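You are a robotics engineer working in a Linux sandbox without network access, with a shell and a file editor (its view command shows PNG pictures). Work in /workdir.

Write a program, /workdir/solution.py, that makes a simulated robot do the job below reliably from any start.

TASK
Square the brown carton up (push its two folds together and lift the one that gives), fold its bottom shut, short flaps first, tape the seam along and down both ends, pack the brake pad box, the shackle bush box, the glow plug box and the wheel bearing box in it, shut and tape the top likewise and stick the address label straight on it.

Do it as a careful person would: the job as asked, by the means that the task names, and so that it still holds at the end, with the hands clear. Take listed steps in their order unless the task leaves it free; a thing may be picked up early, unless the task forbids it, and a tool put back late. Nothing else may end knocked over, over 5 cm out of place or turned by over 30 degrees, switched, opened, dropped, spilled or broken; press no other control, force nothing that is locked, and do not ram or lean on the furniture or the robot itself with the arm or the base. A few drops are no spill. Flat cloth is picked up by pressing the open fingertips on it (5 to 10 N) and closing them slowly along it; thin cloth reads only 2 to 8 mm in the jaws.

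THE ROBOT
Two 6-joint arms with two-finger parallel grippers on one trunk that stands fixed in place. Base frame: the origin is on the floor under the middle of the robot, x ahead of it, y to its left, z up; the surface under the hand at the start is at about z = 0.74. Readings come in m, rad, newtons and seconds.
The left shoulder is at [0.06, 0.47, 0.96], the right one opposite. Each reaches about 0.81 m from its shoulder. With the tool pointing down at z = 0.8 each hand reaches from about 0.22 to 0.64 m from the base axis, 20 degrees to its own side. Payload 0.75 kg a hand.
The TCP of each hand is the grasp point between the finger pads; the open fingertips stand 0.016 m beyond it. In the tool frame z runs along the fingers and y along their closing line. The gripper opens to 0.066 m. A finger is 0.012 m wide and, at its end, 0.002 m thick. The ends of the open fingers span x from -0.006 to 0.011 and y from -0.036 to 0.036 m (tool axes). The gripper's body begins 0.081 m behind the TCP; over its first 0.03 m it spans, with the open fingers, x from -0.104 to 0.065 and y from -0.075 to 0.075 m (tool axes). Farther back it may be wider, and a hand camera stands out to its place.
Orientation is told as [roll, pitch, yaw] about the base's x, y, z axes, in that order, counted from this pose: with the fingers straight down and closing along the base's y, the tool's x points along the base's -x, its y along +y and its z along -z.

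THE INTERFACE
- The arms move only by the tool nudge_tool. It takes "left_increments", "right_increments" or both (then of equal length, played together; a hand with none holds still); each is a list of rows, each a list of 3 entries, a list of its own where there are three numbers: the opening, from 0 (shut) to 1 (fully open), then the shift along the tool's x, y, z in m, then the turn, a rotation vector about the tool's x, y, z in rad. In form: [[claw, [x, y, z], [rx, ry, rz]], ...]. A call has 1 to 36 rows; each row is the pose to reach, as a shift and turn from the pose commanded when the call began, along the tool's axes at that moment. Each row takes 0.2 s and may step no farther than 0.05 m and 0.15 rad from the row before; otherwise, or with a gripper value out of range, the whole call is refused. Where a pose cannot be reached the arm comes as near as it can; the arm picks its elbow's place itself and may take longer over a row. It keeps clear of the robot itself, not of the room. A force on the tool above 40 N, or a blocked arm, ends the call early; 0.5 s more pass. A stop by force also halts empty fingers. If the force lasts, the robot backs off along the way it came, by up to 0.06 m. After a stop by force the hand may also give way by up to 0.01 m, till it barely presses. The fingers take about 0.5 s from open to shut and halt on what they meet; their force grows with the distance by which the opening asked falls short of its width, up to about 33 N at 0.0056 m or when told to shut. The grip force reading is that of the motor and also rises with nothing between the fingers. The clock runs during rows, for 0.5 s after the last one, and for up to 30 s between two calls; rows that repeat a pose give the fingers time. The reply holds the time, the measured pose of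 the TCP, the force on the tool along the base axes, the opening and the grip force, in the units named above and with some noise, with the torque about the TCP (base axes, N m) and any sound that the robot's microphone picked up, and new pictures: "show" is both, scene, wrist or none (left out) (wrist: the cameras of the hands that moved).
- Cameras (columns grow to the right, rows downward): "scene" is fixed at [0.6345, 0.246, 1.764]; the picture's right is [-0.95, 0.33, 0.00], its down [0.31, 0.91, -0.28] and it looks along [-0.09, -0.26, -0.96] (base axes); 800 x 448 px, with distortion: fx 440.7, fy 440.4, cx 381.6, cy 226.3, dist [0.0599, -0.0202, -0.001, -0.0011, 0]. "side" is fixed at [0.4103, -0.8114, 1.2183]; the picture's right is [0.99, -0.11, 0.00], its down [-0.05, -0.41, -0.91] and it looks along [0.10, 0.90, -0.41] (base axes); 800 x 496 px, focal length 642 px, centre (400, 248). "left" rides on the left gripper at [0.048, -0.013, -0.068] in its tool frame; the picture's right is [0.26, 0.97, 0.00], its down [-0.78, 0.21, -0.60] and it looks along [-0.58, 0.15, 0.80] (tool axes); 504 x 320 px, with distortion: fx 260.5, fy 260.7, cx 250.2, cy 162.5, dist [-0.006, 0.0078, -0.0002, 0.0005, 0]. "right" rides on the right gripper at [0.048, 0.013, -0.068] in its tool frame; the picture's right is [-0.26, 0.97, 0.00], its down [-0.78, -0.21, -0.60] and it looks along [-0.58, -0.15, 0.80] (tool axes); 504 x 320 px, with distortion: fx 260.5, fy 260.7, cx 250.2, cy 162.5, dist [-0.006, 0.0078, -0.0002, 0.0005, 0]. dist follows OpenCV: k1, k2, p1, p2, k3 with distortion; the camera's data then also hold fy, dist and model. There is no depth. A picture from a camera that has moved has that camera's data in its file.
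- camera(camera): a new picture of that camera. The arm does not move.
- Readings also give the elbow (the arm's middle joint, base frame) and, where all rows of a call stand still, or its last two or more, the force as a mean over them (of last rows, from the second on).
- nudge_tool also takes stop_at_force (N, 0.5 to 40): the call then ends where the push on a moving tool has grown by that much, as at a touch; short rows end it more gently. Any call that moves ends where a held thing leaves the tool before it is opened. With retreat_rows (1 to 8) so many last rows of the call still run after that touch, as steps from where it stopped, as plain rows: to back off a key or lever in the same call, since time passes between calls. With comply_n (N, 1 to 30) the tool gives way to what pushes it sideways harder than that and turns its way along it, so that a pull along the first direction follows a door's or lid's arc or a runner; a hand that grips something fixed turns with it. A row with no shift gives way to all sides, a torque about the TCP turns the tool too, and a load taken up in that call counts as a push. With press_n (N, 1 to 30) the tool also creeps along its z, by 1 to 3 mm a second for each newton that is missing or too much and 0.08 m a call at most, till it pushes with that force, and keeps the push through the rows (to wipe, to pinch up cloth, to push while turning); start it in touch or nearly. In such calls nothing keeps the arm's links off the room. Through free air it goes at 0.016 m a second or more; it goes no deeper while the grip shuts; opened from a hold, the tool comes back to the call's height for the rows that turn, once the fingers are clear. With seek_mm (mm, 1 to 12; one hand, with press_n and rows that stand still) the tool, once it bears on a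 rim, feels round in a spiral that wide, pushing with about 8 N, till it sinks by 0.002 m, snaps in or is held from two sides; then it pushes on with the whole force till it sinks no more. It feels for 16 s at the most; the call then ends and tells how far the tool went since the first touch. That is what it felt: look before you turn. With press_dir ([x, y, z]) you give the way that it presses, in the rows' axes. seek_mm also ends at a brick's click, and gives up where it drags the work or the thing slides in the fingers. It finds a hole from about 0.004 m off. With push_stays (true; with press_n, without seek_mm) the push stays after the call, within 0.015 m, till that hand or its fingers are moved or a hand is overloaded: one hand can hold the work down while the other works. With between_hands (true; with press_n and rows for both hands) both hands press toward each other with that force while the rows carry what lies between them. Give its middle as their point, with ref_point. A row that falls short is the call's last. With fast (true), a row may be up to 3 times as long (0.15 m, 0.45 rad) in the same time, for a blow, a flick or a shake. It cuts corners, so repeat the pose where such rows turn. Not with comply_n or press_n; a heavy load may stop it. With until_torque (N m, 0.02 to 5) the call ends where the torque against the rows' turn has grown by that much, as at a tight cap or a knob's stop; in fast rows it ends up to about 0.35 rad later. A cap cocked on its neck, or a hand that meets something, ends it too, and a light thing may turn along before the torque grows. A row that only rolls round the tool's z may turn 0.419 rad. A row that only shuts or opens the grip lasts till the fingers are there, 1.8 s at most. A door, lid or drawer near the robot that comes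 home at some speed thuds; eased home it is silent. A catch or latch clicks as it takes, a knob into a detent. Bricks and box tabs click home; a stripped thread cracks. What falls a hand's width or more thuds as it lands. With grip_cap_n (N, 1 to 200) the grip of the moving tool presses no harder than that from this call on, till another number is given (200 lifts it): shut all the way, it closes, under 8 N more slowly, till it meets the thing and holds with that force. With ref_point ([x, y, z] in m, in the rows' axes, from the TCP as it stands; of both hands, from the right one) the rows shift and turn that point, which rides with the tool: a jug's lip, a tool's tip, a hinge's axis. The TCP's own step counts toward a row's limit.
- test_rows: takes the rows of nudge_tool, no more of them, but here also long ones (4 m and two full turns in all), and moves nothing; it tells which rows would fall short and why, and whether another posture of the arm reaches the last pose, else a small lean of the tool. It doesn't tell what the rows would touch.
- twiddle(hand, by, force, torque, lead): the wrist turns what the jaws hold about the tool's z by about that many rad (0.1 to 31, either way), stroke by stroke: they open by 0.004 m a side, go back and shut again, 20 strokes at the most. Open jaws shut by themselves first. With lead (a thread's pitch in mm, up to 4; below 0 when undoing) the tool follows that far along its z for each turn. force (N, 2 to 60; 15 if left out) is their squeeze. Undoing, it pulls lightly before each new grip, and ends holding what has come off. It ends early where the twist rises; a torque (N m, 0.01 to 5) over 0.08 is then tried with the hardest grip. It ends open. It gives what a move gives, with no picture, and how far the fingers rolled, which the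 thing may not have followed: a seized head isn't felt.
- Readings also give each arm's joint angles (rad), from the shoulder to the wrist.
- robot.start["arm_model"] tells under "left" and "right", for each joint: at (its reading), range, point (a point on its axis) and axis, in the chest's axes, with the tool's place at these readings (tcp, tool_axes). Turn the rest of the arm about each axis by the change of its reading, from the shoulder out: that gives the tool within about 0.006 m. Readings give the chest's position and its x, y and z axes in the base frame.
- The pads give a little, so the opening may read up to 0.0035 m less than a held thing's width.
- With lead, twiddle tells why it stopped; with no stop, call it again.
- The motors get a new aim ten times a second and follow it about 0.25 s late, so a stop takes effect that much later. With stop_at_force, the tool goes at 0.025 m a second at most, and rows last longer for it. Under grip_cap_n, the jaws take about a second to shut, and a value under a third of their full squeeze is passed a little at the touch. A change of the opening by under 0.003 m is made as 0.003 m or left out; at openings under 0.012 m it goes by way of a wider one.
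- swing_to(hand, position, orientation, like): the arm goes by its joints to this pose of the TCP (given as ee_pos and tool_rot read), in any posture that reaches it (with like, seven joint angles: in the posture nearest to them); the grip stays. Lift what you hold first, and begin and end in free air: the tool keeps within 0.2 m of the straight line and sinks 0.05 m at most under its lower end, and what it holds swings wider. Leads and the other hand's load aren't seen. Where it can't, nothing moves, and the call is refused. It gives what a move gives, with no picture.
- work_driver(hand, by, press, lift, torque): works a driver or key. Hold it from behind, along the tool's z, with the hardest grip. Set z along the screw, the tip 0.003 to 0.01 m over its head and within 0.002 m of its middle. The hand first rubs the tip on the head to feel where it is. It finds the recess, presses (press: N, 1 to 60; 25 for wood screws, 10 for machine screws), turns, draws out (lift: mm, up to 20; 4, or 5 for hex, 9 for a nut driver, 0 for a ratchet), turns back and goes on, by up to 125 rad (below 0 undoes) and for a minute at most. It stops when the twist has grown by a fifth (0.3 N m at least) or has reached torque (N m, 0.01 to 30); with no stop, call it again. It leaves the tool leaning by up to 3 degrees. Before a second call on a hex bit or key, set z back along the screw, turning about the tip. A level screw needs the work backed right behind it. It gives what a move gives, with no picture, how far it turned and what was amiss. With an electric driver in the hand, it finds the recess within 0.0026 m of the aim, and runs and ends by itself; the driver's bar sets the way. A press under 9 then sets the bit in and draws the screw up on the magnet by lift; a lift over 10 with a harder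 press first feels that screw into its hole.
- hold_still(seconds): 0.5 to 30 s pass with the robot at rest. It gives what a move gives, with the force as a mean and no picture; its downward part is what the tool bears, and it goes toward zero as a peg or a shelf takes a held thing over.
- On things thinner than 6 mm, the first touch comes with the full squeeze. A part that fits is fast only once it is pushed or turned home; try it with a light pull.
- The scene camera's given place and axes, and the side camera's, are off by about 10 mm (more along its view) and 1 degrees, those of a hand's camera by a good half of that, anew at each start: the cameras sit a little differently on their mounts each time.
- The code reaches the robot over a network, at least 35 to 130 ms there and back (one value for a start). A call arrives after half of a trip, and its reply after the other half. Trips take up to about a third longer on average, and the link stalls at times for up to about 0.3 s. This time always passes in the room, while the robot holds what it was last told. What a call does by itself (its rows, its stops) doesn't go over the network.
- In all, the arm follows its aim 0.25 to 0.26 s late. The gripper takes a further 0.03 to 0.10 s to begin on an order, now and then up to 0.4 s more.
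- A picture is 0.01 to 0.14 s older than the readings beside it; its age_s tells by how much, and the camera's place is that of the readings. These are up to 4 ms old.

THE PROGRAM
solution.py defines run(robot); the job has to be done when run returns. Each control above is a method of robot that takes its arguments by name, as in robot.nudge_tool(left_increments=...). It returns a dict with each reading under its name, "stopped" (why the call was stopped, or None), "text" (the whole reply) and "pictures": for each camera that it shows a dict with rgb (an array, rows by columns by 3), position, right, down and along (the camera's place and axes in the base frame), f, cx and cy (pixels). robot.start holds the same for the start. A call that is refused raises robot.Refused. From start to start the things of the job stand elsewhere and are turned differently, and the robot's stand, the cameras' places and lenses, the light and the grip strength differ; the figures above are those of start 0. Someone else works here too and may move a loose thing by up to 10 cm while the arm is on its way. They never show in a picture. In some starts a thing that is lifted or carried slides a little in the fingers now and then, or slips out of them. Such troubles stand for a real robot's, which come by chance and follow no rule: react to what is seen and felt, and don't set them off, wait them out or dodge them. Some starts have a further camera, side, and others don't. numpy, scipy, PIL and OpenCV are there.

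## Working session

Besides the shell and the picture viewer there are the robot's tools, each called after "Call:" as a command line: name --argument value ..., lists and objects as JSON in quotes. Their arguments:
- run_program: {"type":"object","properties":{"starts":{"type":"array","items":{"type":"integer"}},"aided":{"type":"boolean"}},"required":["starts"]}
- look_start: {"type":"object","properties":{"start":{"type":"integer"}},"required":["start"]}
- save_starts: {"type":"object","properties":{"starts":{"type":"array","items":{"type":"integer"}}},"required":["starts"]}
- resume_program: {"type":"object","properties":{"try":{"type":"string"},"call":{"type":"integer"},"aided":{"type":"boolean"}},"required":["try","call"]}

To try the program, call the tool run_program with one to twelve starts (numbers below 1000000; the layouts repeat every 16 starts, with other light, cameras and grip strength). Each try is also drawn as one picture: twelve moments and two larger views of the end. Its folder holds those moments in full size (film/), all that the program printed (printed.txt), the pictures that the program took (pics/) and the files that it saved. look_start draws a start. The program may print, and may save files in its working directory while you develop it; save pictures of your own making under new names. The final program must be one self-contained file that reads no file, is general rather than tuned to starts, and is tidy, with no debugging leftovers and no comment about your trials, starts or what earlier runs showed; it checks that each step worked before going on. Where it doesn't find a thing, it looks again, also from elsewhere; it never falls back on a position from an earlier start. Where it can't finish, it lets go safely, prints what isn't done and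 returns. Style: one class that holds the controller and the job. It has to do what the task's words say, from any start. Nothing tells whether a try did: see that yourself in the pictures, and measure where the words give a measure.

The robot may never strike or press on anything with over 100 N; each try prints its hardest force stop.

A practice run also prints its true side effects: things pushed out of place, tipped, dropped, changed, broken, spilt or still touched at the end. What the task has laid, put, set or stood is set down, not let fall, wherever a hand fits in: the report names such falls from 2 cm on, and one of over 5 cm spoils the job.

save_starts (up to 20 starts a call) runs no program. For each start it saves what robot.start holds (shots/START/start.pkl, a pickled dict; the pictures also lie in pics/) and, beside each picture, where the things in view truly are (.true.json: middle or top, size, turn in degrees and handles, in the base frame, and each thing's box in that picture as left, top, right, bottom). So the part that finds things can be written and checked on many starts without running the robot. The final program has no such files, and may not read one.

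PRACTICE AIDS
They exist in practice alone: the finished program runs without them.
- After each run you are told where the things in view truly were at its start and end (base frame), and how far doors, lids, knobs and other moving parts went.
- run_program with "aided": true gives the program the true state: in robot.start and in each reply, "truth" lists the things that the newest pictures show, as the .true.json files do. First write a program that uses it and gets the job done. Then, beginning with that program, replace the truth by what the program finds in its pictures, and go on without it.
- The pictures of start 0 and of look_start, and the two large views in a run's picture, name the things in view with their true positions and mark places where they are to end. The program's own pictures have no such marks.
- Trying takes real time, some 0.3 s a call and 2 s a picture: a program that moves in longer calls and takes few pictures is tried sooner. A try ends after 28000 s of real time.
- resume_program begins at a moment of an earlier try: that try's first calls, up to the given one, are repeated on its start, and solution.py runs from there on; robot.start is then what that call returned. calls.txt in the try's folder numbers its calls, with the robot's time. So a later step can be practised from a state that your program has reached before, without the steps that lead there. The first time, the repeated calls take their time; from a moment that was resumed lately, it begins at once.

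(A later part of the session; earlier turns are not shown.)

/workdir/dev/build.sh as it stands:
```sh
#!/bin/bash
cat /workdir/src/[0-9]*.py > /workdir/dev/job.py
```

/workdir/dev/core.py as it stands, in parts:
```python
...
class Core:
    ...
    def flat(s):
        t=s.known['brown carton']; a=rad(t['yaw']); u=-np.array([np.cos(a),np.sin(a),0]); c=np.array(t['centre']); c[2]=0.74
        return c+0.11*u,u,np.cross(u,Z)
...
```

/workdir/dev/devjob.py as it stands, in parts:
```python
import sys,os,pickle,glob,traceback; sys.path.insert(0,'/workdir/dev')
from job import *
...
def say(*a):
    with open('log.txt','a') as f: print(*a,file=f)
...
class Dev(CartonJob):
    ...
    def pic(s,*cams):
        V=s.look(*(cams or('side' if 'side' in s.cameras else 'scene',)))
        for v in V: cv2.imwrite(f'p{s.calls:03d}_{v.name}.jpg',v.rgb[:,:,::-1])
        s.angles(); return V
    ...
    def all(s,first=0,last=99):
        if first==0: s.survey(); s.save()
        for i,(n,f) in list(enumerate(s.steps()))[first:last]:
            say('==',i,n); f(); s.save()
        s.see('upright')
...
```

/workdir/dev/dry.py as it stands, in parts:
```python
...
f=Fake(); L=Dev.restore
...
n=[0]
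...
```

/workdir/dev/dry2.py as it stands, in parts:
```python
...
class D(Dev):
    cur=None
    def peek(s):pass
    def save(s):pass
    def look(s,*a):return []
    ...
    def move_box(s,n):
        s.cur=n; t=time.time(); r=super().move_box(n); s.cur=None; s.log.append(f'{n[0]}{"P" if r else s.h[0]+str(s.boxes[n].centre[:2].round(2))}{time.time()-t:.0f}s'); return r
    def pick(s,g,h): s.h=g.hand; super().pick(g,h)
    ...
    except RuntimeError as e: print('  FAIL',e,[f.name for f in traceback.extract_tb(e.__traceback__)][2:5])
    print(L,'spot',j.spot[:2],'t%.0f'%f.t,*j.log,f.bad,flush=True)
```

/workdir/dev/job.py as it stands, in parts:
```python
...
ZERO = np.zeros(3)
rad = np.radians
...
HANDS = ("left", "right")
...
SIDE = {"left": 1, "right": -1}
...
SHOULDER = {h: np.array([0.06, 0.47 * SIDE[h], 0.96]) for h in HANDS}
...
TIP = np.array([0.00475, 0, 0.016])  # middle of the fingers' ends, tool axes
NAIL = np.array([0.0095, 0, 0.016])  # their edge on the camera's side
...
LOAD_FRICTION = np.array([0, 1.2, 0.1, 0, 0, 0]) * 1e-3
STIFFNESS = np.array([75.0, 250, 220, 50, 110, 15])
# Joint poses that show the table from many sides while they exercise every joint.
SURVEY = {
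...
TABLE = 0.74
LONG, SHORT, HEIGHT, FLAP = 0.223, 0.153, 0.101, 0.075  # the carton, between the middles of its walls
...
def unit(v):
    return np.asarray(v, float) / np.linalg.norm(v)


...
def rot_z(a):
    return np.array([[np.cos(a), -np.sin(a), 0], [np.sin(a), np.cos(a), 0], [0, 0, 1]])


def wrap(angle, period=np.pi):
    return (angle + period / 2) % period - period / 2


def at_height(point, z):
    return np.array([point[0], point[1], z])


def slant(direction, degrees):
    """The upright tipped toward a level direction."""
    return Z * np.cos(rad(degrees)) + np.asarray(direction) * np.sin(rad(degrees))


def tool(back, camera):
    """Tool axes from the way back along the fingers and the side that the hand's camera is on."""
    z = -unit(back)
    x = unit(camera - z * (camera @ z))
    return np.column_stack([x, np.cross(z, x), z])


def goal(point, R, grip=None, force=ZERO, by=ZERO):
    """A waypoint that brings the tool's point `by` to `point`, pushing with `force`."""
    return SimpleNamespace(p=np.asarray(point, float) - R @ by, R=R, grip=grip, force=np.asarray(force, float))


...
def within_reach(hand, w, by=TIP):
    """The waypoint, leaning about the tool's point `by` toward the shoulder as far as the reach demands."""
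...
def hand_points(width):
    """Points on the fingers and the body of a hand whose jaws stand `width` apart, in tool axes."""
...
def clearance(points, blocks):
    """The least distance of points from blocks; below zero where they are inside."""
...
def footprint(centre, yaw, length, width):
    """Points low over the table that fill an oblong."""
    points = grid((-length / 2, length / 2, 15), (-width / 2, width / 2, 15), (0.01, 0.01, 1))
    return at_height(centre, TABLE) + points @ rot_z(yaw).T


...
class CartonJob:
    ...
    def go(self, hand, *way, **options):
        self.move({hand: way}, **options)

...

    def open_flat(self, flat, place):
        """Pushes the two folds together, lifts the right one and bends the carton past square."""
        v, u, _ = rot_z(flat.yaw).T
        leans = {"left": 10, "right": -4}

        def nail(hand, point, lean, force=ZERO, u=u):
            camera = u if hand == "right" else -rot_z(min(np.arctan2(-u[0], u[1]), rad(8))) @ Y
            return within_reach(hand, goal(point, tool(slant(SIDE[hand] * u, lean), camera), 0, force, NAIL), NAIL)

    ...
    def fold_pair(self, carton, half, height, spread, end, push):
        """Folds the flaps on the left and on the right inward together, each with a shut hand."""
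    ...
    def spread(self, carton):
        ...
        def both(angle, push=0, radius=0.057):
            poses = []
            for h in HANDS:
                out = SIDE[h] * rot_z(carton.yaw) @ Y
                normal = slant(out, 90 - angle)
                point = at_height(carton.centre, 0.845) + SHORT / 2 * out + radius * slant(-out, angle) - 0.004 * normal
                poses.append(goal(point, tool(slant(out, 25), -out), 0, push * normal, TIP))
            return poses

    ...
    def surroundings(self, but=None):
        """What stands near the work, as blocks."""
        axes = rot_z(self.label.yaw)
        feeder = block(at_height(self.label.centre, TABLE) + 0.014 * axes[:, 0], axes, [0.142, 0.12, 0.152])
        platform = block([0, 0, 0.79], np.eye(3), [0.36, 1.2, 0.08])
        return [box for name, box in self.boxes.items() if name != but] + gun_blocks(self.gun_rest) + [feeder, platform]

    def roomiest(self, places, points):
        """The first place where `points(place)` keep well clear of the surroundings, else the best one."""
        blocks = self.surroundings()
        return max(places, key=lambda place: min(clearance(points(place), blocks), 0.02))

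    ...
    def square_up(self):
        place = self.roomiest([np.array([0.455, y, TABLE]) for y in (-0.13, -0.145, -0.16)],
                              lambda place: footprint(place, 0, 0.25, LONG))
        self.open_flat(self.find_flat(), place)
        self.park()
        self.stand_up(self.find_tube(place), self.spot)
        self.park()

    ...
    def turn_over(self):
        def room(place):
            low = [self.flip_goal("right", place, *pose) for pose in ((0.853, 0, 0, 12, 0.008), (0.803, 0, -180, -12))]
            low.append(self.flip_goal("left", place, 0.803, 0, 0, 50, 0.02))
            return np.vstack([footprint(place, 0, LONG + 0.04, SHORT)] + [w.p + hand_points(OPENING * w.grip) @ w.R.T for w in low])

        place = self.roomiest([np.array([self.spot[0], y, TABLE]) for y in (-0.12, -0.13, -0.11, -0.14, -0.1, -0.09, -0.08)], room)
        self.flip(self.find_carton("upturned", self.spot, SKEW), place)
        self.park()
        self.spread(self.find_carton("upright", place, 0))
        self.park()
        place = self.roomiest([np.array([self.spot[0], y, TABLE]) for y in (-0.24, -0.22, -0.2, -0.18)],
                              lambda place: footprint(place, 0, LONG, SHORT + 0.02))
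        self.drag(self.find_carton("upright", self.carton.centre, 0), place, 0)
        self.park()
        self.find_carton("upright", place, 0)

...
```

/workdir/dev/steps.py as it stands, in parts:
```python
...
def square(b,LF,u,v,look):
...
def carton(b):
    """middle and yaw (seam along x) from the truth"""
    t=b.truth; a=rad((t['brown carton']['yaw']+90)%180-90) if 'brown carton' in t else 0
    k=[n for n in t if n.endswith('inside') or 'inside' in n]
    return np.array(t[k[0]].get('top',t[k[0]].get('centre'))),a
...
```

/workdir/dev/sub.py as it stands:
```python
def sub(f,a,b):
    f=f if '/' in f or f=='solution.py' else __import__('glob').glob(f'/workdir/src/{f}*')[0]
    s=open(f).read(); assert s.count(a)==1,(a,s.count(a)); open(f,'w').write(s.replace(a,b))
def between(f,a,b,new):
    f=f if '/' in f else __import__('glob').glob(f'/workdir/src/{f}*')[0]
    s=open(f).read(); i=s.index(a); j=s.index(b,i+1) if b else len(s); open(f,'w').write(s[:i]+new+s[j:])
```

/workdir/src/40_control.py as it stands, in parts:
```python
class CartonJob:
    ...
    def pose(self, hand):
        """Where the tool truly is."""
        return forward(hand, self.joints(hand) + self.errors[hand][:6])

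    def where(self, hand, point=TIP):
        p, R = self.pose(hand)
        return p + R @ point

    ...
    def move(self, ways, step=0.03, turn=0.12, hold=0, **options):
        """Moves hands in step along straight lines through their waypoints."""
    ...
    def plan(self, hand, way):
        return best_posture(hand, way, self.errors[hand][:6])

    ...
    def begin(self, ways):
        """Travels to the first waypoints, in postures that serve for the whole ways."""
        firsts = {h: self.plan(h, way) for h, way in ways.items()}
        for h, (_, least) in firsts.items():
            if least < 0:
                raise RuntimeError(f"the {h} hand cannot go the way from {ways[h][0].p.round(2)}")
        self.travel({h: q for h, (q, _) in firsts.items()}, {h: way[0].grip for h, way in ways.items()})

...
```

```bash
cd /workdir; python3 - <<'E'
import sys; sys.path.insert(0,'dev')
from sub import *
between('60','        def nail(hand','        do((70, 2','''        def nail(hand, point, lean, force=ZERO, u=u):
            camera = -SIDE[hand] * rot_z(np.clip(np.arctan2(-u[0], u[1]), rad(-15), rad(8 if hand == "left" else 45))) @ Y
            return within_reach(hand, goal(point, tool(slant(SIDE[hand] * u, lean), camera), 0, force, NAIL), NAIL)

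        def beside(hand, offset, height=0.0, force=ZERO):
            return nail(hand, flat.centre + offset * v + 0.197 * SIDE[hand] * u + height * Z, leans[hand], force)

        def awkward(hand, offset):
            w, blocks = beside(hand, offset), self.surroundings()
            points = w.p + hand_points(0) @ w.R.T
            crowded = max(0.004 - clearance(points, blocks), 0) + max(0.02 - clearance(points, blocks[-1:]), 0)
            return abs(offset) + 10 * crowded + 0.3 * abs(w.R[:, 2] @ v) + (self.plan(hand, [w])[1] < 0.05)

        def gap():
            return np.linalg.norm(self.where("left", NAIL) - self.where("right", NAIL))

        offsets = {h: min((0, -0.015, 0.015, -0.03, 0.03), key=lambda offset: awkward(h, offset)) for h in HANDS}
        ways = {h: [beside(h, offsets[h], height) for height in (0.12, 0.02)] for h in HANDS}
        self.begin(ways)
        self.move(ways)
        self.move({h: [beside(h, offsets[h], 0, -3 * Z)] for h in HANDS}, step=0.012, hold=1)
        left, right = self.where("left", NAIL), self.where("right", NAIL)
        self.move({"left": [nail("left", left, 10, -6 * u - 4 * Z)],
                   "right": [nail("right", right + 0.024 * u + 0.001 * Z, -4, 6 * u)]}, step=0.01, hold=2)
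        left, right = self.where("left", NAIL), self.where("right", NAIL)
        pivot = right + 0.15 * u
        span, aside = (left - pivot) @ u, (left - pivot) @ v
        target = place - 0.11 * Y + offsets["right"] * X

        def both(shear, push, left_lean, right_lean, rock=0, moved=0, clear=0):
            across, along, _ = rot_z(flat.yaw * (1 - moved)).T
            foot = pivot + moved * (at_height(target, pivot[2]) - pivot)
            a = at_height(foot, left[2]) + span * slant(along, 90 - rock) + aside * across
            b = foot + 0.15 * slant(-along, 90 - shear + rock) - 0.006 * Z - clear * along
            press = np.interp(shear, [50, 70], [4, 0]) * (push > 0)
            return (nail("left", a, left_lean, push * unit(b - a) - press * Z, along),
                    nail("right", b, right_lean, push * unit(a - b), along))

        def do(*stages, step=0.012):
            self.move(dict(zip(HANDS, zip(*[both(*stage) for stage in stages]))), step=step, hold=1)
            self.peek()

        do((3, 11, 10, -4), (13, 11, 10, -4))
        flat_gap = gap()
        for push in range(16, 30, 2):
            do((13, push, 10, -4))
            if gap() < flat_gap - 0.003:
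                break
        do((13, 12, 10, -4))
        do((22, 8, 10, -3), (30, 5, 10, -3), (40, 3, 12, -3))
        if not 0.012 < flat_gap - gap() < 0.045:
            raise RuntimeError("the fold did not give")
        do((50, 2, 15, -3), (58, 2, 20, -3))
''')
between('62','    def fold_pair','    def crease','''    def fold_pair(self, carton, half, height, spread, end, push):
        """Folds the flaps on the left and on the right inward, each while the other hand backs the carton."""
        axes = rot_z(wrap(carton.yaw, np.pi / 2))

        def finger(hand, angle, gap=0.0, force=0, radius=0.055):
            out = SIDE[hand] * axes[:, 1]
            R, normal = tool(slant(out, 47), -out), slant(out, 90 - angle)
            point = at_height(carton.centre, height) + half * out + radius * slant(-out, angle)
            return goal(point + normal * (0.002 + gap + TIP[0] * abs(normal @ R[:, 0])), R, 0, -force * normal, TIP)

        before = {h: [finger(h, 0, spread + 0.04, 0, 0.11), finger(h, 0, spread + 0.02, 0, 0.055 - spread)] for h in HANDS}
        backing = {h: [finger(h, 0, 0.015, 0, -0.012), finger(h, 0, 0.001, 0, -0.012)] for h in HANDS}
        fold = {h: [finger(h, 0, 0.012, 0, 0.035)] + [finger(h, angle, 0, push) for angle in np.linspace(0, end, 6)]
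                + [finger(h, 75, 0, 2), finger(h, 55, 0, 1), finger(h, 30, 0.015), finger(h, 0, 0.025, 0, 0.035)] for h in HANDS}
        self.begin({h: before[h] + backing[h] + fold[h] for h in HANDS})
        self.move(before)
        self.move(backing, step=0.015)
        for h in HANDS:
            self.go(h, *fold[h][:7], step=0.012, hold=1)
            self.peek()
            self.go(h, *fold[h][7:], *backing[h], step=0.02)
        self.move({h: [backing[h][0], finger(h, 0, 0.04, 0, 0.09)] for h in HANDS})

''')
E
bash dev/build.sh; (python3 dev/dry2.py 1 4 7 0 > /tmp/a.txt 2>&1 & python3 dev/dry2.py 11 2 15 9 > /tmp/b.txt 2>&1; wait); cat /tmp/a.txt /tmp/b.txt | cut -c1-420
```

```text
  FAIL the fold did not give ['square_up', 'open_flat']
1 spot [ 0.385 -0.135] t24 {}
  FAIL the fold did not give ['square_up', 'open_flat']
4 spot [ 0.385 -0.155] t24 {}
  FAIL the fold did not give ['square_up', 'open_flat']
7 spot [ 0.395 -0.129] t24 {'open_flat:l wheel ': 3, 'open_flat:l feeder': 3}
  FAIL the fold did not give ['square_up', 'open_flat']
0 spot [ 0.395 -0.129] t24 {}
  FAIL the fold did not give ['square_up', 'open_flat']
11 spot [ 0.385 -0.155] t24 {'open_flat:l wheel ': 2}
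  FAIL the fold did not give ['square_up', 'open_flat']
2 spot [ 0.385 -0.135] t24 {'open_flat:r gun': -3}
  FAIL the fold did not give ['square_up', 'open_flat']
15 spot [ 0.385 -0.145] t24 {'open_flat:l wheel ': 4}
  FAIL the fold did not give ['square_up', 'open_flat']
9 spot [ 0.385 -0.135] t24 {'open_flat:l brake ': 2, 'open_flat:l shackl': 4, 'open_flat:l feeder': 3}
```

```bash
cd /workdir; python3 - <<'E'
import sys; sys.path.insert(0,'dev')
from sub import *
sub('dev/dry2.py',"    def peek(s):pass","    def peek(s):pass\n    def pose(s,h): return (s.aim[h].p,s.aim[h].R) if hasattr(s,'aim') else super().pose(h)")
E
(python3 dev/dry2.py 1 4 7 0 > /tmp/a.txt 2>&1 & python3 dev/dry2.py 11 2 15 9 > /tmp/b.txt 2>&1; wait); cat /tmp/a.txt /tmp/b.txt | sed 's/[bsgw][lrP][^ ]*\( *-\?[0-9.]* *\]*[0-9]*s\)\? //g' | cut -c1-420
cat > solution.py <<'E'
import sys; sys.path.insert(0,'/workdir/dev')
from devjob import *
def run(robot):
    j=Dev(robot); j.showcams=()
    try: j.all()
    except Exception as e: say('FAILED',repr(e),[f.name for f in traceback.extract_tb(e.__traceback__)][2:]); j.pic('scene')
E
```

```text
1 spot [ 0.385 -0.135] t858 {'open_flat:l feeder': 0, 'stand_up:r plat': 0, 'fold_pair:l feeder': 5, 'hold_flaps:l plat': 3}
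4 spot [ 0.385 -0.155] t855 {'open_flat:l feeder': 6, 'stand_up:r plat': 1, 'flip:l feeder': -6, 'hold_flaps:l plat': 3, 'run_tape.hold_side:l feeder': 5}
7 spot [ 0.395 -0.129] t835 {'open_flat:l wheel ': 3, 'open_flat:l feeder': 0, 'stand_up:r plat': 0, 'move_box.pick:l feeder': -3}
0 spot [ 0.395 -0.129] t837 {'open_flat:l feeder': 5, 'stand_up:r plat': 0}
11 spot [ 0.385 -0.155] t803 0.29 -0.01]2s {'open_flat:l wheel ': -2, 'open_flat:l feeder': -1, 'stand_up:r plat': 1, 'flip:l feeder': 4, 'move_box.pick:r feeder': 4, 'hold_flaps:l plat': 3}
2 spot [ 0.385 -0.135] t877 0.35 -0.01]0s {'open_flat:r gun': -3, 'stand_up:r plat': 0, 'hold_flaps:l plat': 3}
15 spot [ 0.385 -0.145] t808 {'open_flat:l wheel ': 4, 'stand_up:r plat': 0, 'hold_flaps:l plat': 3}
9 spot [ 0.385 -0.135] t884 {'open_flat:l ': 2, 'open_flat:l shackl': 3, 'open_flat:l feeder': -9, 'stand_up:r plat': 0, 'hold_flaps:l plat': 3}
```

```bash
cd /workdir; python3 - <<'E'
import sys; sys.path.insert(0,'dev')
from sub import *
between('90','        place = self.roomiest([np.array([0.455','        self.open_flat','''        def room(place):
            w = goal(place + 0.115 * Y, tool(slant(Y, 24), -Y), by=NAIL)
            return np.vstack([footprint(place, 0, 0.25, LONG), w.p + hand_points(0) @ w.R.T])

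        place = self.roomiest([np.array([0.455, y, TABLE]) for y in (-0.13, -0.145, -0.16, -0.175)], room)
''')
sub('90','(-0.12, -0.13, -0.11, -0.14, -0.1, -0.09, -0.08)','(-0.12, -0.13, -0.11, -0.14, -0.1, -0.15, -0.09, -0.16, -0.08)')
E
bash dev/build.sh; (python3 dev/dry2.py 1 4 7 0 > /tmp/a.txt 2>&1 & python3 dev/dry2.py 11 2 15 9 > /tmp/b.txt 2>&1; wait); cat /tmp/a.txt /tmp/b.txt | sed 's/ [bsgw][lrP][^{]*//g' | cut -c1-420
cat > dev/sum.py <<'E'
import sys,glob,re
D=sorted(glob.glob('/workdir/runs/*')); last=D[-1].split('/')[-1][:3] if len(sys.argv)<2 else sys.argv[1]
for d in D:
    if d.split('/')[-1][:3]!=last: continue
    print('-----',d[-12:]); L=open(d+'/log.txt').read().split('\n'); prev=''
    for i,l in enumerate(L):
        if l.startswith('     carton'):
            if L[i-1].startswith(('==','FAILED')) or i>=len(L)-2: print(re.sub(r' +',' ',l)[:140])
        elif l.startswith(('==','FAILED','spot')): print(l[:260])
        elif l.startswith('!!') and 'held thing left' not in l: print(l[:150])
E
```

```text
  FAIL the left hand cannot go the way from [ 0.38 -0.09  0.96] ['turn_over', 'spread', 'begin']
1 spot [ 0.385 -0.135] t368 {'stand_up:r plat': 1}
  FAIL the left hand cannot go the way from [ 0.38 -0.1   0.96] ['turn_over', 'spread', 'begin']
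4 spot [ 0.385 -0.155] t366 {'open_flat:l feeder': 6, 'stand_up:r plat': 1, 'flip:l feeder': 5}
7 spot [ 0.395 -0.129] t835{'open_flat:l wheel ': 3, 'open_flat:l feeder': 0, 'stand_up:r plat': 0, 'move_box.pick:l feeder': -3}
0 spot [ 0.395 -0.129] t837{'open_flat:l feeder': 5, 'stand_up:r plat': 1}
  FAIL the left hand cannot go the way from [ 0.38 -0.1   0.96] ['turn_over', 'spread', 'begin']
11 spot [ 0.385 -0.155] t366 {'open_flat:l wheel ': 2, 'stand_up:r plat': 1}
2 spot [ 0.385 -0.135] t877{'open_flat:r gun': -3, 'stand_up:r plat': 0, 'hold_flaps:l plat': 3}
  FAIL the left hand cannot go the way from [ 0.38 -0.09  0.96] ['turn_over', 'spread', 'begin']
15 spot [ 0.385 -0.145] t367 {'open_flat:l wheel ': 4, 'stand_up:r plat': 1}
  FAIL the left hand cannot go the way from [ 0.38 -0.1   0.96] ['turn_over', 'spread', 'begin']
9 spot [ 0.385 -0.135] t368 {'open_flat:l
```

Call:
run_program --starts '[0,4,11]' --aided true

```text
start 0: the program ran to its end; ended at 87 s after 61 calls; force stops 0; side effects: none; picture: runs/115_start0/film.png
truly, at the start (base frame, m): brown carton middle [0.443, -0.035, 0.742], turned -93.0 degrees; brake pad box middle [0.378, 0.154, 0.759], turned -174.0 degrees; brown carton inside top [0.398, -0.033, 0.818], turned -93.0 degrees; shackle bush box middle [0.668, 0.313, 0.76], turned -154.0 degrees; glow plug box middle [0.472, 0.165, 0.752], turned -85.0 degrees; wheel bearing box middle [0.551, 0.189, 0.751], turned 22.0 degrees; address label middle [0.443, 0.309, 0.815], turned -83.0 degrees; label feeder middle [0.469, 0.312, 0.777], turned -83.0 degrees; brown carton back bottom flap middle [0.346, -0.18, 0.751], turned to 0.0 degrees (shut 90.0, open 0.0); brown carton front bottom flap middle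 [0.354, -0.03, 0.742], turned to 0.0 degrees (shut 90.0, open 0.0); brown carton left bottom flap middle [0.36, 0.004, 0.748], turned to 0.0 degrees (shut 90.0, open 0.0); brown carton right bottom flap middle [0.349, -0.215, 0.744], turned to -0.0 degrees (shut 90.0, open 0.0); brown carton back wall middle [0.435, -0.185, 0.751], turned to 178.0 degrees (shut 90.0, open 0.0); brown carton left wall middle [0.445, 0.0, 0.748], turned to 2.0 degrees (shut 90.0, open 0.0); brown carton right wall middle [0.433, -0.22, 0.744], turned to 2.0 degrees (shut 90.0, open 0.0); brown carton back top flap middle [0.524, -0.189, 0.751], turned to 0.0 degrees (shut 90.0, open 0.0)
truly, at the end (base frame, m): brown carton middle [0.441, -0.022, 0.748], turned -92.0 degrees; brake pad box middle [0.378, 0.154, 0.759], turned -174.0 degrees; brown carton inside top [0.397, -0.016, 0.825], turned -92.0 degrees; shackle bush box middle [0.668, 0.313, 0.76], turned -154.0 degrees; glow plug box middle [0.472, 0.165, 0.752], turned -85.0 degrees; wheel bearing box middle [0.551, 0.189, 0.751], turned 22.0 degrees; address label middle [0.443, 0.309, 0.815], turned -83.0 degrees; brown carton left wall middle [0.442, 0.014, 0.757], turned to 5.4 degrees (shut 90.0, open 0.0); brown carton right wall middle [0.435, -0.206, 0.766], turned to 5.4 degrees (shut 90.0, open 0.0); brown carton left bottom flap middle [0.358, 0.017, 0.757], turned to 0.0 degrees (shut 90.0, open 0.0); brown carton right bottom flap middle [0.35, -0.203, 0.766], turned to -0.0 degrees (shut 90.0, open 0.0); brown carton back wall middle [0.436, -0.17, 0.775], turned to 174.6 degrees (shut 90.0, open 0.0); brown carton right top flap middle [0.519, -0.209, 0.766], turned to -0.0 degrees (shut 90.0, open 0.0);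 brown carton left top flap middle [0.527, 0.011, 0.757], turned to 0.0 degrees (shut 90.0, open 0.0); red tape gun middle [0.509, -0.381, 0.769], turned 2.0 degrees; brown carton front bottom flap middle [0.352, -0.019, 0.748], turned to 0.0 degrees (shut 90.0, open 0.0)
truly, parts that move: brown carton back bottom flap turns from 90 (shut) to 0 (open) degrees: 0 at the start, 0 to 0 on the way, 0 at the end; brown carton front bottom flap turns from 90 (shut) to 0 (open) degrees: 0 at the start, 0 to 0 on the way, 0 at the end; brown carton left bottom flap turns from 90 (shut) to 0 (open) degrees: 0 at the start, 0 to 0 on the way, 0 at the end; brown carton right bottom flap turns from 90 (shut) to 0 (open) degrees: -0 at the start, -0 to -0 on the way, -0 at the end; brown carton back wall turns from 90 (shut) to 0 (open) degrees: 178 at the start, 166.2 to 178 on the way, 174.6 at the end; brown carton left wall turns from 90 (shut) to 0 (open) degrees: 2 at the start, 2 to 13.8 on the way, 5.4 at the end; brown carton right wall turns from 90 (shut) to 0 (open) degrees: 2 at the start, 2 to 13.8 on the way, 5.4 at the end; brown carton back top flap turns from 90 (shut) to 0 (open) degrees: 0 at the start, 0 to 0 on the way, 0 at the end

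start 4: the program ran to its end; ended at 92 s after 66 calls; force stops 0; side effects: carton right is still touched; carton left is still touched; picture: runs/115_start4/film.png
truly, at the start (base frame, m): brown carton middle [0.402, -0.183, 0.742], turned -82.0 degrees; brake pad box middle [0.326, 0.013, 0.759], turned -175.0 degrees; brown carton inside top [0.358, -0.189, 0.818], turned -82.0 degrees; shackle bush box middle [0.609, -0.052, 0.76], turned -112.0 degrees; glow plug box middle [0.492, 0.014, 0.752], turned -80.0 degrees; wheel bearing box middle [0.518, 0.124, 0.751], turned -15.0 degrees; address label middle [0.339, 0.163, 0.815], turned -92.0 degrees; brown carton back wall middle [0.423, -0.331, 0.751], turned to 178.0 degrees (shut 90.0, open 0.0); brown carton back top flap middle [0.511, -0.319, 0.751], turned to 0.0 degrees (shut 90.0, open 0.0); label feeder middle [0.365, 0.162, 0.777], turned -92.0 degrees; brown carton right wall middle [0.428, -0.366, 0.744], turned to 2.0 degrees (shut 90.0, open 0.0); brown carton back bottom flap middle [0.336, -0.344, 0.751], turned to 0.0 degrees (shut 90.0, open 0.0); brown carton right bottom flap middle [0.344, -0.378, 0.744], turned to -0.0 degrees (shut 90.0, open 0.0); brown carton front top flap middle [0.49, -0.171, 0.742], turned to 0.0 degrees (shut 90.0, open 0.0); brown carton left wall middle [0.397, -0.148, 0.748], turned to 2.0 degrees (shut 90.0, open 0.0); brown carton left top flap middle [0.481, -0.136, 0.748], turned to 0.0 degrees (shut 90.0, open 0.0)
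truly, at the end (base frame, m): brown carton middle [0.399, -0.169, 0.748], turned -82.0 degrees; brake pad box middle [0.326, 0.013, 0.759], turned -175.0 degrees; brown carton inside top [0.354, -0.171, 0.825], turned -82.0 degrees; shackle bush box middle [0.609, -0.052, 0.76], turned -112.0 degrees; glow plug box middle [0.492, 0.014, 0.752], turned -80.0 degrees; wheel bearing box middle [0.518, 0.124, 0.751], turned -15.0 degrees; address label middle [0.339, 0.163, 0.815], turned -92.0 degrees; brown carton left wall middle [0.392, -0.12, 0.788], turned to 31.3 degrees (shut 90.0, open 0.0); brown carton right wall middle [0.422, -0.34, 0.797], turned to 31.3 degrees (shut 90.0, open 0.0); brown carton left bottom flap middle [0.308, -0.132, 0.789], turned to 0.0 degrees (shut 90.0, open 0.0); brown carton right bottom flap middle [0.338, -0.351, 0.798], turned to -0.0 degrees (shut 90.0, open 0.0); brown carton back wall middle [0.416, -0.291, 0.837], turned to 148.7 degrees (shut 90.0, open 0.0); brown carton left top flap middle [0.476, -0.109, 0.788], turned to 0.0 degrees (shut 90.0, open 0.0); brown carton right top flap middle [0.506, -0.328, 0.797], turned to -0.0 degrees (shut 90.0, open 0.0); brown carton back bottom flap middle [0.328, -0.303, 0.838], turned to 0.0 degrees (shut 90.0, open 0.0); brown carton front bottom flap middle [0.311, -0.181, 0.749], turned to 0.1 degrees (shut 90.0, open 0.0)
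truly, parts that move: brown carton back wall turns from 90 (shut) to 0 (open) degrees: 178 at the start, 148.7 to 178 on the way, 148.7 at the end; brown carton back top flap turns from 90 (shut) to 0 (open) degrees: 0 at the start, 0 to 0 on the way, 0 at the end; brown carton right wall turns from 90 (shut) to 0 (open) degrees: 2 at the start, 2 to 31.3 on the way, 31.3 at the end; brown carton back bottom flap turns from 90 (shut) to 0 (open) degrees: 0 at the start, 0 to 0 on the way, 0 at the end; brown carton right bottom flap turns from 90 (shut) to 0 (open) degrees: -0 at the start, -0 to -0 on the way, -0 at the end; brown carton front top flap turns from 90 (shut) to 0 (open) degrees: 0 at the start, 0 to 0 on the way, 0 at the end; brown carton left wall turns from 90 (shut) to 0 (open) degrees: 2 at the start, 2 to 31.3 on the way, 31.3 at the end; brown carton left top flap turns from 90 (shut) to 0 (open) degrees: 0 at the start, 0 to 0 on the way, 0 at the end

start 11: the program ran to its end; ended at 90 s after 51 calls; force stops 0; side effects: none; picture: runs/115_start11/film.png
truly, at the start (base frame, m): brown carton middle [0.42, -0.2, 0.742], turned -121.0 degrees; brake pad box middle [0.254, 0.094, 0.759], turned 94.0 degrees; brown carton inside top [0.382, -0.177, 0.818], turned -121.0 degrees; shackle bush box middle [0.588, 0.168, 0.76], turned 123.0 degrees; glow plug box middle [0.345, 0.042, 0.752], turned 115.0 degrees; wheel bearing box middle [0.454, -0.004, 0.751], turned -84.0 degrees; address label middle [0.34, 0.179, 0.815], turned -85.0 degrees; label feeder middle [0.366, 0.182, 0.777], turned -85.0 degrees; brown carton back bottom flap middle [0.268, -0.284, 0.751], turned to 0.0 degrees (shut 90.0, open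 0.0); brown carton back wall middle [0.344, -0.329, 0.751], turned to 178.0 degrees (shut 90.0, open 0.0); brown carton front bottom flap middle [0.344, -0.155, 0.742], turned to 0.0 degrees (shut 90.0, open 0.0); brown carton left bottom flap middle [0.365, -0.126, 0.748], turned to 0.0 degrees (shut 90.0, open 0.0); brown carton left wall middle [0.438, -0.169, 0.748], turned to 2.0 degrees (shut 90.0, open 0.0); brown carton right bottom flap middle [0.253, -0.316, 0.744], turned to -0.0 degrees (shut 90.0, open 0.0); brown carton right wall middle [0.326, -0.359, 0.744], turned to 2.0 degrees (shut 90.0, open 0.0); brown carton back top flap middle [0.421, -0.374, 0.751], turned to 0.0 degrees (shut 90.0, open 0.0)
truly, at the end (base frame, m): brown carton middle [0.425, -0.19, 0.75], turned -121.0 degrees; brake pad box middle [0.254, 0.094, 0.759], turned 94.0 degrees; brown carton inside top [0.39, -0.163, 0.827], turned -121.0 degrees; shackle bush box middle [0.588, 0.168, 0.76], turned 123.0 degrees; glow plug box middle [0.345, 0.042, 0.752], turned 115.0 degrees; wheel bearing box middle [0.454, -0.004, 0.751], turned -84.0 degrees; address label middle [0.34, 0.179, 0.815], turned -85.0 degrees; brown carton right wall middle [0.332, -0.349, 0.766], turned to 2.0 degrees (shut 90.0, open 0.0); brown carton left wall middle [0.443, -0.16, 0.754], turned to 2.0 degrees (shut 90.0, open 0.0); brown carton left bottom flap middle [0.37, -0.117, 0.755], turned to 0.0 degrees (shut 90.0, open 0.0); brown carton right top flap middle [0.405, -0.392, 0.766], turned to -0.0 degrees (shut 90.0, open 0.0); brown carton back wall middle [0.35, -0.319, 0.77], turned to 178.0 degrees (shut 90.0, open 0.0); brown carton right bottom flap middle [0.259, -0.306, 0.767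], turned to -0.0 degrees (shut 90.0, open 0.0); brown carton front bottom flap middle [0.349, -0.145, 0.751], turned to 0.0 degrees (shut 90.0, open 0.0); brown carton back top flap middle [0.426, -0.364, 0.77], turned to 0.0 degrees (shut 90.0, open 0.0); brown carton back bottom flap middle [0.273, -0.273, 0.771], turned to 0.0 degrees (shut 90.0, open 0.0)
truly, parts that move: brown carton back bottom flap turns from 90 (shut) to 0 (open) degrees: 0 at the start, 0 to 0 on the way, 0 at the end; brown carton back wall turns from 90 (shut) to 0 (open) degrees: 178 at the start, 178 to 178 on the way, 178 at the end; brown carton front bottom flap turns from 90 (shut) to 0 (open) degrees: 0 at the start, 0 to 0 on the way, 0 at the end; brown carton left bottom flap turns from 90 (shut) to 0 (open) degrees: 0 at the start, 0 to 0 on the way, 0 at the end; brown carton left wall turns from 90 (shut) to 0 (open) degrees: 2 at the start, 2 to 2 on the way, 2 at the end; brown carton right bottom flap turns from 90 (shut) to 0 (open) degrees: -0 at the start, -0 to -0 on the way, -0 at the end; brown carton right wall turns from 90 (shut) to 0 (open) degrees: 2 at the start, 2 to 2 on the way, 2 at the end; brown carton back top flap turns from 90 (shut) to 0 (open) degrees: 0 at the start, 0 to 0 on the way, 0 at the end
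```

```bash
cd /workdir; python3 dev/sum.py
```

```text
----- s/115_start0
spot [ 0.395 -0.129  0.74 ]
== 0 square the carton up
 carton [ 0.439 -0.111 0.737] long [-0.05 -0.99 -0.1 ] up [ 1. -0.05 -0. ] shear 2.0 fb=0 lb=0 res 0.001
!! 60 stopped in row 2 (right hand): the arm was blocked (hand on something outside); the commanded pose is now the measured one stopped in row 2 (rig
FAILED RuntimeError('a move ended early: stopped in row 2 (right hand): the arm was blocked (hand on something outside); the commanded pose is now the measured one') ['square_up', 'open_flat', 'do', 'move', 'play', 'play']
 carton [ 0.438 -0.096 0.761] long [-0.03 -1. 0.05] up [ 1. -0.03 0.01] shear 5.4 fb=0 lb=0 rb=-0 lt=0 rt=-0 res 0.003
----- /115_start11
spot [ 0.385 -0.155  0.74 ]
== 0 square the carton up
 carton [ 0.383 -0.263 0.746] long [-0.51 -0.86 0. ] up [ 0.86 -0.51 -0. ] shear 2.0 bb=0 rb=-0 bt=0 rt=-0 res 0.003
!! 50 stopped in row 3 (left hand): the arm was blocked (hand on something outside); the commanded pose is now the measured one stopped in row 3 (left
FAILED RuntimeError('a move ended early: stopped in row 3 (left hand): the arm was blocked (hand on something outside); the commanded pose is now the measured one') ['square_up', 'open_flat', 'do', 'move', 'play', 'play']
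 carton [ 0.388 -0.254 0.76 ] long [-0.5 -0.86 0.07] up [ 0.86 -0.5 -0.01] shear 2.0 bb=0 fb=0 lb=0 rb=-0 bt=0 rt=-0 res 0.002
----- s/115_start4
spot [ 0.385 -0.155  0.74 ]
== 0 square the carton up
 carton [ 0.413 -0.256 0.746] long [ 0.14 -0.99 0.01] up [0.99 0.14 0.01] shear 2.0 bb=0 rb=-0 bt=0 res 0.003
FAILED RuntimeError('the fold did not give') ['square_up', 'open_flat']
 carton [ 0.407 -0.231 0.793] long [ 0.13 -0.99 0.06] up [ 0.99 0.13 -0. ] shear 30.1 bb=0 fb=0 lb=0 rb=-0 lt=0 rt=-0 res 0.002
```

```bash
cd /workdir; for s in 0 4 11; do echo --- $s; sed -n '8,60p' runs/115_start$s/log.txt | grep -v "brake \[\|glow  \[\|shack \[\|wheel \[\|FAILED" | sed 's/open_flat //; s/ o0.000//g; s/ t[0-9]* / /; s/^ *carton \[[^]]*\] long \[[^ ]* *[^ ]* *\([^]]*\)\] up [^]]*\] \(shear [0-9.]*\).*/      tilt \1 \2/' | cut -c1-150 | paste -sd' ' | sed 's/ \([0-9][0-9] l:\)/\n\1/g' | tr -s ' '; done
```

```text
--- 0
46 l:[0.433,0.102,0.755] e[-2,3,1] F[-6,6,15] r:[0.425,-0.315,0.756] e[-3,0,-1] F[-3,-2,12]
47 l:[0.433,0.102,0.756] e[0,-1,1] F[5,2,2] r:[0.427,-0.291,0.757] e[1,0,0] F[-5,-10,1]
48 l:[0.431,0.102,0.756] e[-1,1,0] F[3,10,-1] r:[0.428,-0.289,0.784] e[1,-1,0] F[0,-12,-3] tilt 0.06 shear 2.0
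50 l:[0.431,0.102,0.756] e[-1,1,0] F[4,12,-2] r:[0.428,-0.289,0.784] e[1,-1,0] F[1,-18,-2] tilt 0.07 shear 2.0
52 l:[0.431,0.102,0.756] e[-1,1,0] F[0,19,-1] r:[0.428,-0.286,0.786] e[0,1,1] F[0,-19,-1] tilt -0.01 shear 13.3
54 l:[0.431,0.103,0.756] e[-1,1,0] F[0,20,-2] r:[0.428,-0.286,0.786] e[0,1,2] F[-2,-22,1] tilt -0.01 shear 13.4
56 l:[0.431,0.103,0.756] e[-2,1,0] F[4,18,-2] r:[0.428,-0.286,0.787] e[0,1,2] F[1,-24,0] tilt -0.01 shear 13.5
58 l:[0.431,0.103,0.756] e[-2,1,0] F[0,26,-2] r:[0.428,-0.286,0.787] e[1,2,3] F[1,-25,1] tilt -0.01 shear 13.8 !! 60 stopped in row 2 (right hand): the arm was blocked (hand on something outside); the commanded pose is now the measured one stopped in row 2 (rig tilt 0.05 shear 5.4
--- 4
46 l:[0.38,-0.049,0.755] e[-4,1,0] F[-9,16,14] r:[0.422,-0.465,0.756] e[-4,-3,-1] F[-1,0,11]
47 l:[0.373,-0.051,0.754] e[-6,-3,0] F[0,4,1] r:[0.417,-0.442,0.756] e[-2,0,0] F[5,-4,-4]
48 l:[0.372,-0.051,0.755] e[-1,0,0] F[6,0,0] r:[0.414,-0.44,0.782] e[-2,-2,-2] F[2,-11,-2] tilt -0.99 0.06 shear 2.0
50 l:[0.372,-0.05,0.755] e[-2,1,0] F[-2,18,-4] r:[0.415,-0.438,0.784] e[-1,0,0] F[2,-16,-3] tilt -0.99 0.06 shear 2.0
52 l:[0.371,-0.051,0.754] e[-2,1,0] F[8,6,0] r:[0.416,-0.436,0.786] e[0,2,1] F[4,-18,0] tilt -0.99 -0.01 shear 13.3
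54 l:[0.371,-0.051,0.755] e[-3,1,0] F[1,14,-1] r:[0.416,-0.436,0.786] e[0,2,2] F[4,-21,-1] tilt -0.99 -0.01 shear 13.4
56 l:[0.37,-0.051,0.756] e[-3,0,2] F[2,14,-1] r:[0.417,-0.436,0.786] e[1,2,2] F[6,-23,0] tilt -0.99 -0.02 shear 13.8
58 l:[0.37,-0.051,0.756] e[-4,0,1] F[-2,24,-1] r:[0.417,-0.436,0.786] e[1,2,2] F[5,-26,1] tilt -0.99 -0.02 shear 13.8
60 l:[0.37,-0.051,0.756] e[-4,0,1] F[3,19,-2] r:[0.417,-0.436,0.786] e[1,2,2] F[4,-26,1] tilt -0.99 -0.01 shear 14.0
62 l:[0.369,-0.051,0.755] e[-4,0,0] F[2,7,2] r:[0.417,-0.436,0.787] e[1,2,3] F[2,-12,0] tilt -0.99 -0.01 shear 14.0
64 l:[0.37,-0.05,0.755] e[-4,1,1] F[3,-4,4] r:[0.414,-0.418,0.849] e[2,-11,2] F[0,-8,-1] tilt -0.99 0.07 shear 27.9 tilt -0.99 0.06 shear 30.1
--- 11
46 l:[0.457,-0.065,0.756] e[0,-1,6] F[-1,4,15] r:[0.275,-0.442,0.757] e[-3,0,0] F[-2,0,13]
47 l:[0.454,-0.067,0.756] e[-3,-2,0] F[6,3,0] r:[0.287,-0.424,0.758] e[0,-3,1] F[-6,-11,5]
48 l:[0.453,-0.067,0.757] e[0,0,0] F[11,4,0] r:[0.288,-0.423,0.786] e[-1,-2,0] F[-6,-12,-4] tilt 0.06 shear 2.0 !! 50 stopped in row 3 (left hand): the arm was blocked (hand on something outside); the commanded pose is now the measured one stopped in row 3 (left tilt 0.07 shear 2.0
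```

```bash
cd /workdir; python3 - <<'E'
import sys; sys.path.insert(0,'dev')
from sub import *
between('60','    def open_flat','        do((70, 2','''    def pushing_place(self, flat):
        """Where the flat carton has room and its folds can be pushed together hard; and how hard that is."""
        def lever(centre, yaw):
            return max(abs((centre - SHOULDER[h]) @ rot_z(yaw) @ X) for h in HANDS)

        def cost(centre, yaw):
            room = clearance(np.vstack([footprint(centre, yaw, 0.25, 0.372), footprint(centre, yaw, 0.06, 0.43)]), blocks)
            moved = np.linalg.norm(centre - flat.centre) + 0.2 * abs(yaw - flat.yaw)
            return max(lever(centre, yaw), 0.36) + 4 * max(0.003 - room, 0) + 0.2 * moved

        blocks = self.surroundings()
        centre, yaw = min(((at_height([x, flat.centre[1] + y], TABLE), rad(yaw)) for x, y, yaw in product(
            np.arange(self.edge + 0.08, 0.46, 0.015), np.arange(-0.04, 0.041, 0.01), range(-12, 21, 4))), key=lambda pose: cost(*pose))
        return SimpleNamespace(centre=centre, yaw=yaw, push=min(25, SHOULDER_TORQUE / lever(centre, yaw)))

    def open_flat(self, flat, place):
        """Pushes the two folds together, lifts the right one and bends the carton past square."""
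        def nail(hand, point, yaw, lean, force=ZERO):
            camera = -SIDE[hand] * rot_z(np.clip(yaw, rad(-15), rad(8 if hand == "left" else 45))) @ Y
            R = tool(slant(SIDE[hand] * rot_z(yaw) @ Y, lean), camera)
            return within_reach(hand, goal(point, R, 0, force, NAIL), NAIL)

        def at_fold(hand, lying, offset, gap, height=0.0, push=0, press=0):
            v, u, _ = rot_z(lying.yaw).T
            point = lying.centre + offset * v + (0.186 + gap) * SIDE[hand] * u + height * Z
            return nail(hand, point, lying.yaw, 10 if hand == "left" else -4, -push * SIDE[hand] * u - press * Z)

        def awkward(hand, offset):
            w, blocks = at_fold(hand, flat, offset, 0.011), self.surroundings()
            points = w.p + hand_points(0) @ w.R.T
            crowded = max(0.004 - clearance(points, blocks), 0) + max(0.02 - clearance(points, blocks[-1:]), 0)
            return abs(offset - 0.01) - 0.02 * (offset <= 0) + 10 * crowded + 0.3 * abs(w.R[:, 2] @ rot_z(flat.yaw) @ X) + (self.plan(hand, [w])[1] < 0.05)

        def folds(lying, *stage):
            return {h: [at_fold(h, lying, offsets[h], *stage)] for h in HANDS}

        def gap():
            return np.linalg.norm(self.where("left", NAIL) - self.where("right", NAIL))

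        offsets = {h: min((0, -0.015, 0.015, -0.03, 0.03), key=lambda offset: awkward(h, offset)) for h in HANDS}
        self.begin({h: [at_fold(h, flat, offsets[h], 0.011, height) for height in (0.12, 0.02)] for h in HANDS})
        self.move(folds(flat, 0.011, 0.02))
        self.move(folds(flat, 0.011, 0, 0, 3), step=0.012, hold=1)
        table = np.mean([self.where(h, NAIL)[2] for h in HANDS]) - TABLE
        self.move(folds(flat, 0, table + 0.001, 7), step=0.006, hold=1)
        lying = self.pushing_place(flat)
        self.move(folds(flat, 0, table + 0.005, 7))
        self.move(folds(lying, 0, table + 0.005, 7), step=0.01)
        self.move(folds(lying, 0, table, 7, 3), hold=2)
        self.peek()
        (v, u, _), left, right = rot_z(lying.yaw).T, self.where("left", NAIL), self.where("right", NAIL)
        pivot = right + 0.15 * u
        span, aside = (left - pivot) @ u, (left - pivot) @ v
        target = at_height(place - 0.11 * Y + offsets["right"] * X, pivot[2])

        def both(shear, push, left_lean, right_lean, rock=0, moved=0, clear=0):
            yaw, foot = lying.yaw * (1 - moved), pivot + moved * (target - pivot)
            across, along, _ = rot_z(yaw).T
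            a = at_height(foot, left[2]) + span * slant(along, 90 - rock) + aside * across
            b = foot + 0.15 * slant(-along, 90 - shear + rock) - 0.005 * Z - clear * along
            press = np.interp(shear, [50, 70], [4, 0]) * (push > 0)
            return (nail("left", a, yaw, left_lean, push * unit(b - a) - press * Z),
                    nail("right", b, yaw, right_lean, push * unit(a - b)))

        def do(*stages, step=0.012):
            self.move(dict(zip(HANDS, zip(*[both(*stage) for stage in stages]))), step=step, hold=1)
            self.peek()

        do((3, 11, 10, -4), (13, 11, 10, -4))
        flat_gap = gap()
        do((13, 18, 10, -4), (13, lying.push, 10, -4), (13, lying.push, 10, -4), (13, 12, 10, -4))
        do((22, 8, 10, -3), (30, 6, 10, -3), (40, 4, 12, -3))
        if gap() > flat_gap - 0.005:
            do((20, 5, 10, -4), (2, 5, 10, -4), (2, 0, 10, -4, 0, 0, 0.01))
            raise RuntimeError("the fold did not give")
        do((50, 3, 15, -3), (58, 2, 20, -3))
''')
sub('60',"abs(offset - 0.01) - 0.02 * (offset <= 0) +","abs(offset) +")
sub('00','STIFFNESS = np.array([75.0, 250, 220, 50, 110, 15])','STIFFNESS = np.array([75.0, 250, 220, 50, 110, 15])\nSHOULDER_TORQUE = 9.0  # about the upright axis; with more the arm counts as blocked')
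sub('66',"poses.append(goal(point, tool(slant(out, 25), -out), 0, push * normal, TIP))","poses.append(within_reach(h, goal(point, tool(slant(out, 25), -out), 0, push * normal, TIP)))")
sub('dev/dry2.py',"    def peek(s):pass","    def peek(s):pass\n    def pushing_place(s,f):\n        t=time.time(); r=super().pushing_place(f); s.log.append(f'[{(r.centre-f.centre)[:2]} yaw {np.degrees(f.yaw):.0f}>{np.degrees(r.yaw):.0f} {r.push:.0f}N {time.time()-t:.0f}s]'); return r")
sub('dev/dry2.py',"s.log.append(f'{n[0]}{\"P\" if r else s.h[0]+str(s.boxes[n].centre[:2].round(2))}{time.time()-t:.0f}s'); ","")
sub('dev/dry2.py',"*j.log,f.bad,","*j.log,{k:v for k,v in f.bad.items() if not('plat' in k and v>=0)},")
E
bash dev/build.sh; (python3 dev/dry2.py 0 1 2 3 4 5 6 7 > /tmp/a.txt 2>&1 & python3 dev/dry2.py 8 9 10 11 12 13 14 15 > /tmp/b.txt 2>&1; wait); cat /tmp/a.txt /tmp/b.txt | cut -c1-260
```

```text
0 spot [ 0.395 -0.129] t834 [[-0.031  0.   ] yaw -3>0 25N 0s] {}
1 spot [ 0.385 -0.135] t856 [[-0.006  0.   ] yaw 29>4 25N 0s] {'fold_pair:l feeder': 5}
2 spot [ 0.385 -0.135] t874 [[-0.007  0.   ] yaw 15>0 25N 0s] {'open_flat:r gun': -3}
3 spot [ 0.385 -0.135] t826 [[0.005 0.   ] yaw 11>4 25N 0s] {}
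4 spot [ 0.385 -0.155] t851 [[-0.019  0.   ] yaw 8>8 25N 0s] {'flip:l feeder': 5, 'run_tape.hold_side:l feeder': 5}
5 spot [ 0.385 -0.135] t883 [[0. 0.] yaw 16>0 25N 0s] {}
6 spot [ 0.385 -0.135] t854 [[-0.005 -0.01 ] yaw 11>12 25N 1s] {'open_flat:l feeder': 3}
7 spot [ 0.395 -0.129] t833 [[-0.065 -0.02 ] yaw -11>0 25N 0s] {'open_flat:l wheel ': 3, 'open_flat:l feeder': 3, 'move_box.pick:l feeder': -3}
8 spot [ 0.385 -0.135] t848 [[-0.007  0.   ] yaw 19>4 25N 0s] {}
9 spot [ 0.385 -0.135] t882 [[0.004 0.   ] yaw -2>0 25N 0s] {'open_flat:l brake ': 2, 'open_flat:l shackl': 4, 'open_flat:l feeder': -9}
10 spot [ 0.385 -0.135] t830 [[-0.055 -0.01 ] yaw 22>0 25N 0s] {}
11 spot [ 0.385 -0.155] t801 [[-0.013  0.   ] yaw -31>-4 25N 1s] {'open_flat:l wheel ': 2, 'move_box.pick:r feeder': 4}
12 spot [ 0.385 -0.135] t826 [[-0.036  0.   ] yaw 0>0 25N 0s] {}
13 spot [ 0.385 -0.135] t867 [[-0.008  0.   ] yaw 9>4 25N 0s] {}
14 spot [ 0.385 -0.135] t888 [[-0.052  0.   ] yaw 4>0 25N 0s] {'open_flat:l brake ': 6}
15 spot [ 0.385 -0.145] t804 [[-0.007 -0.01 ] yaw 0>0 25N 1s] {'open_flat:l wheel ': 4}
```

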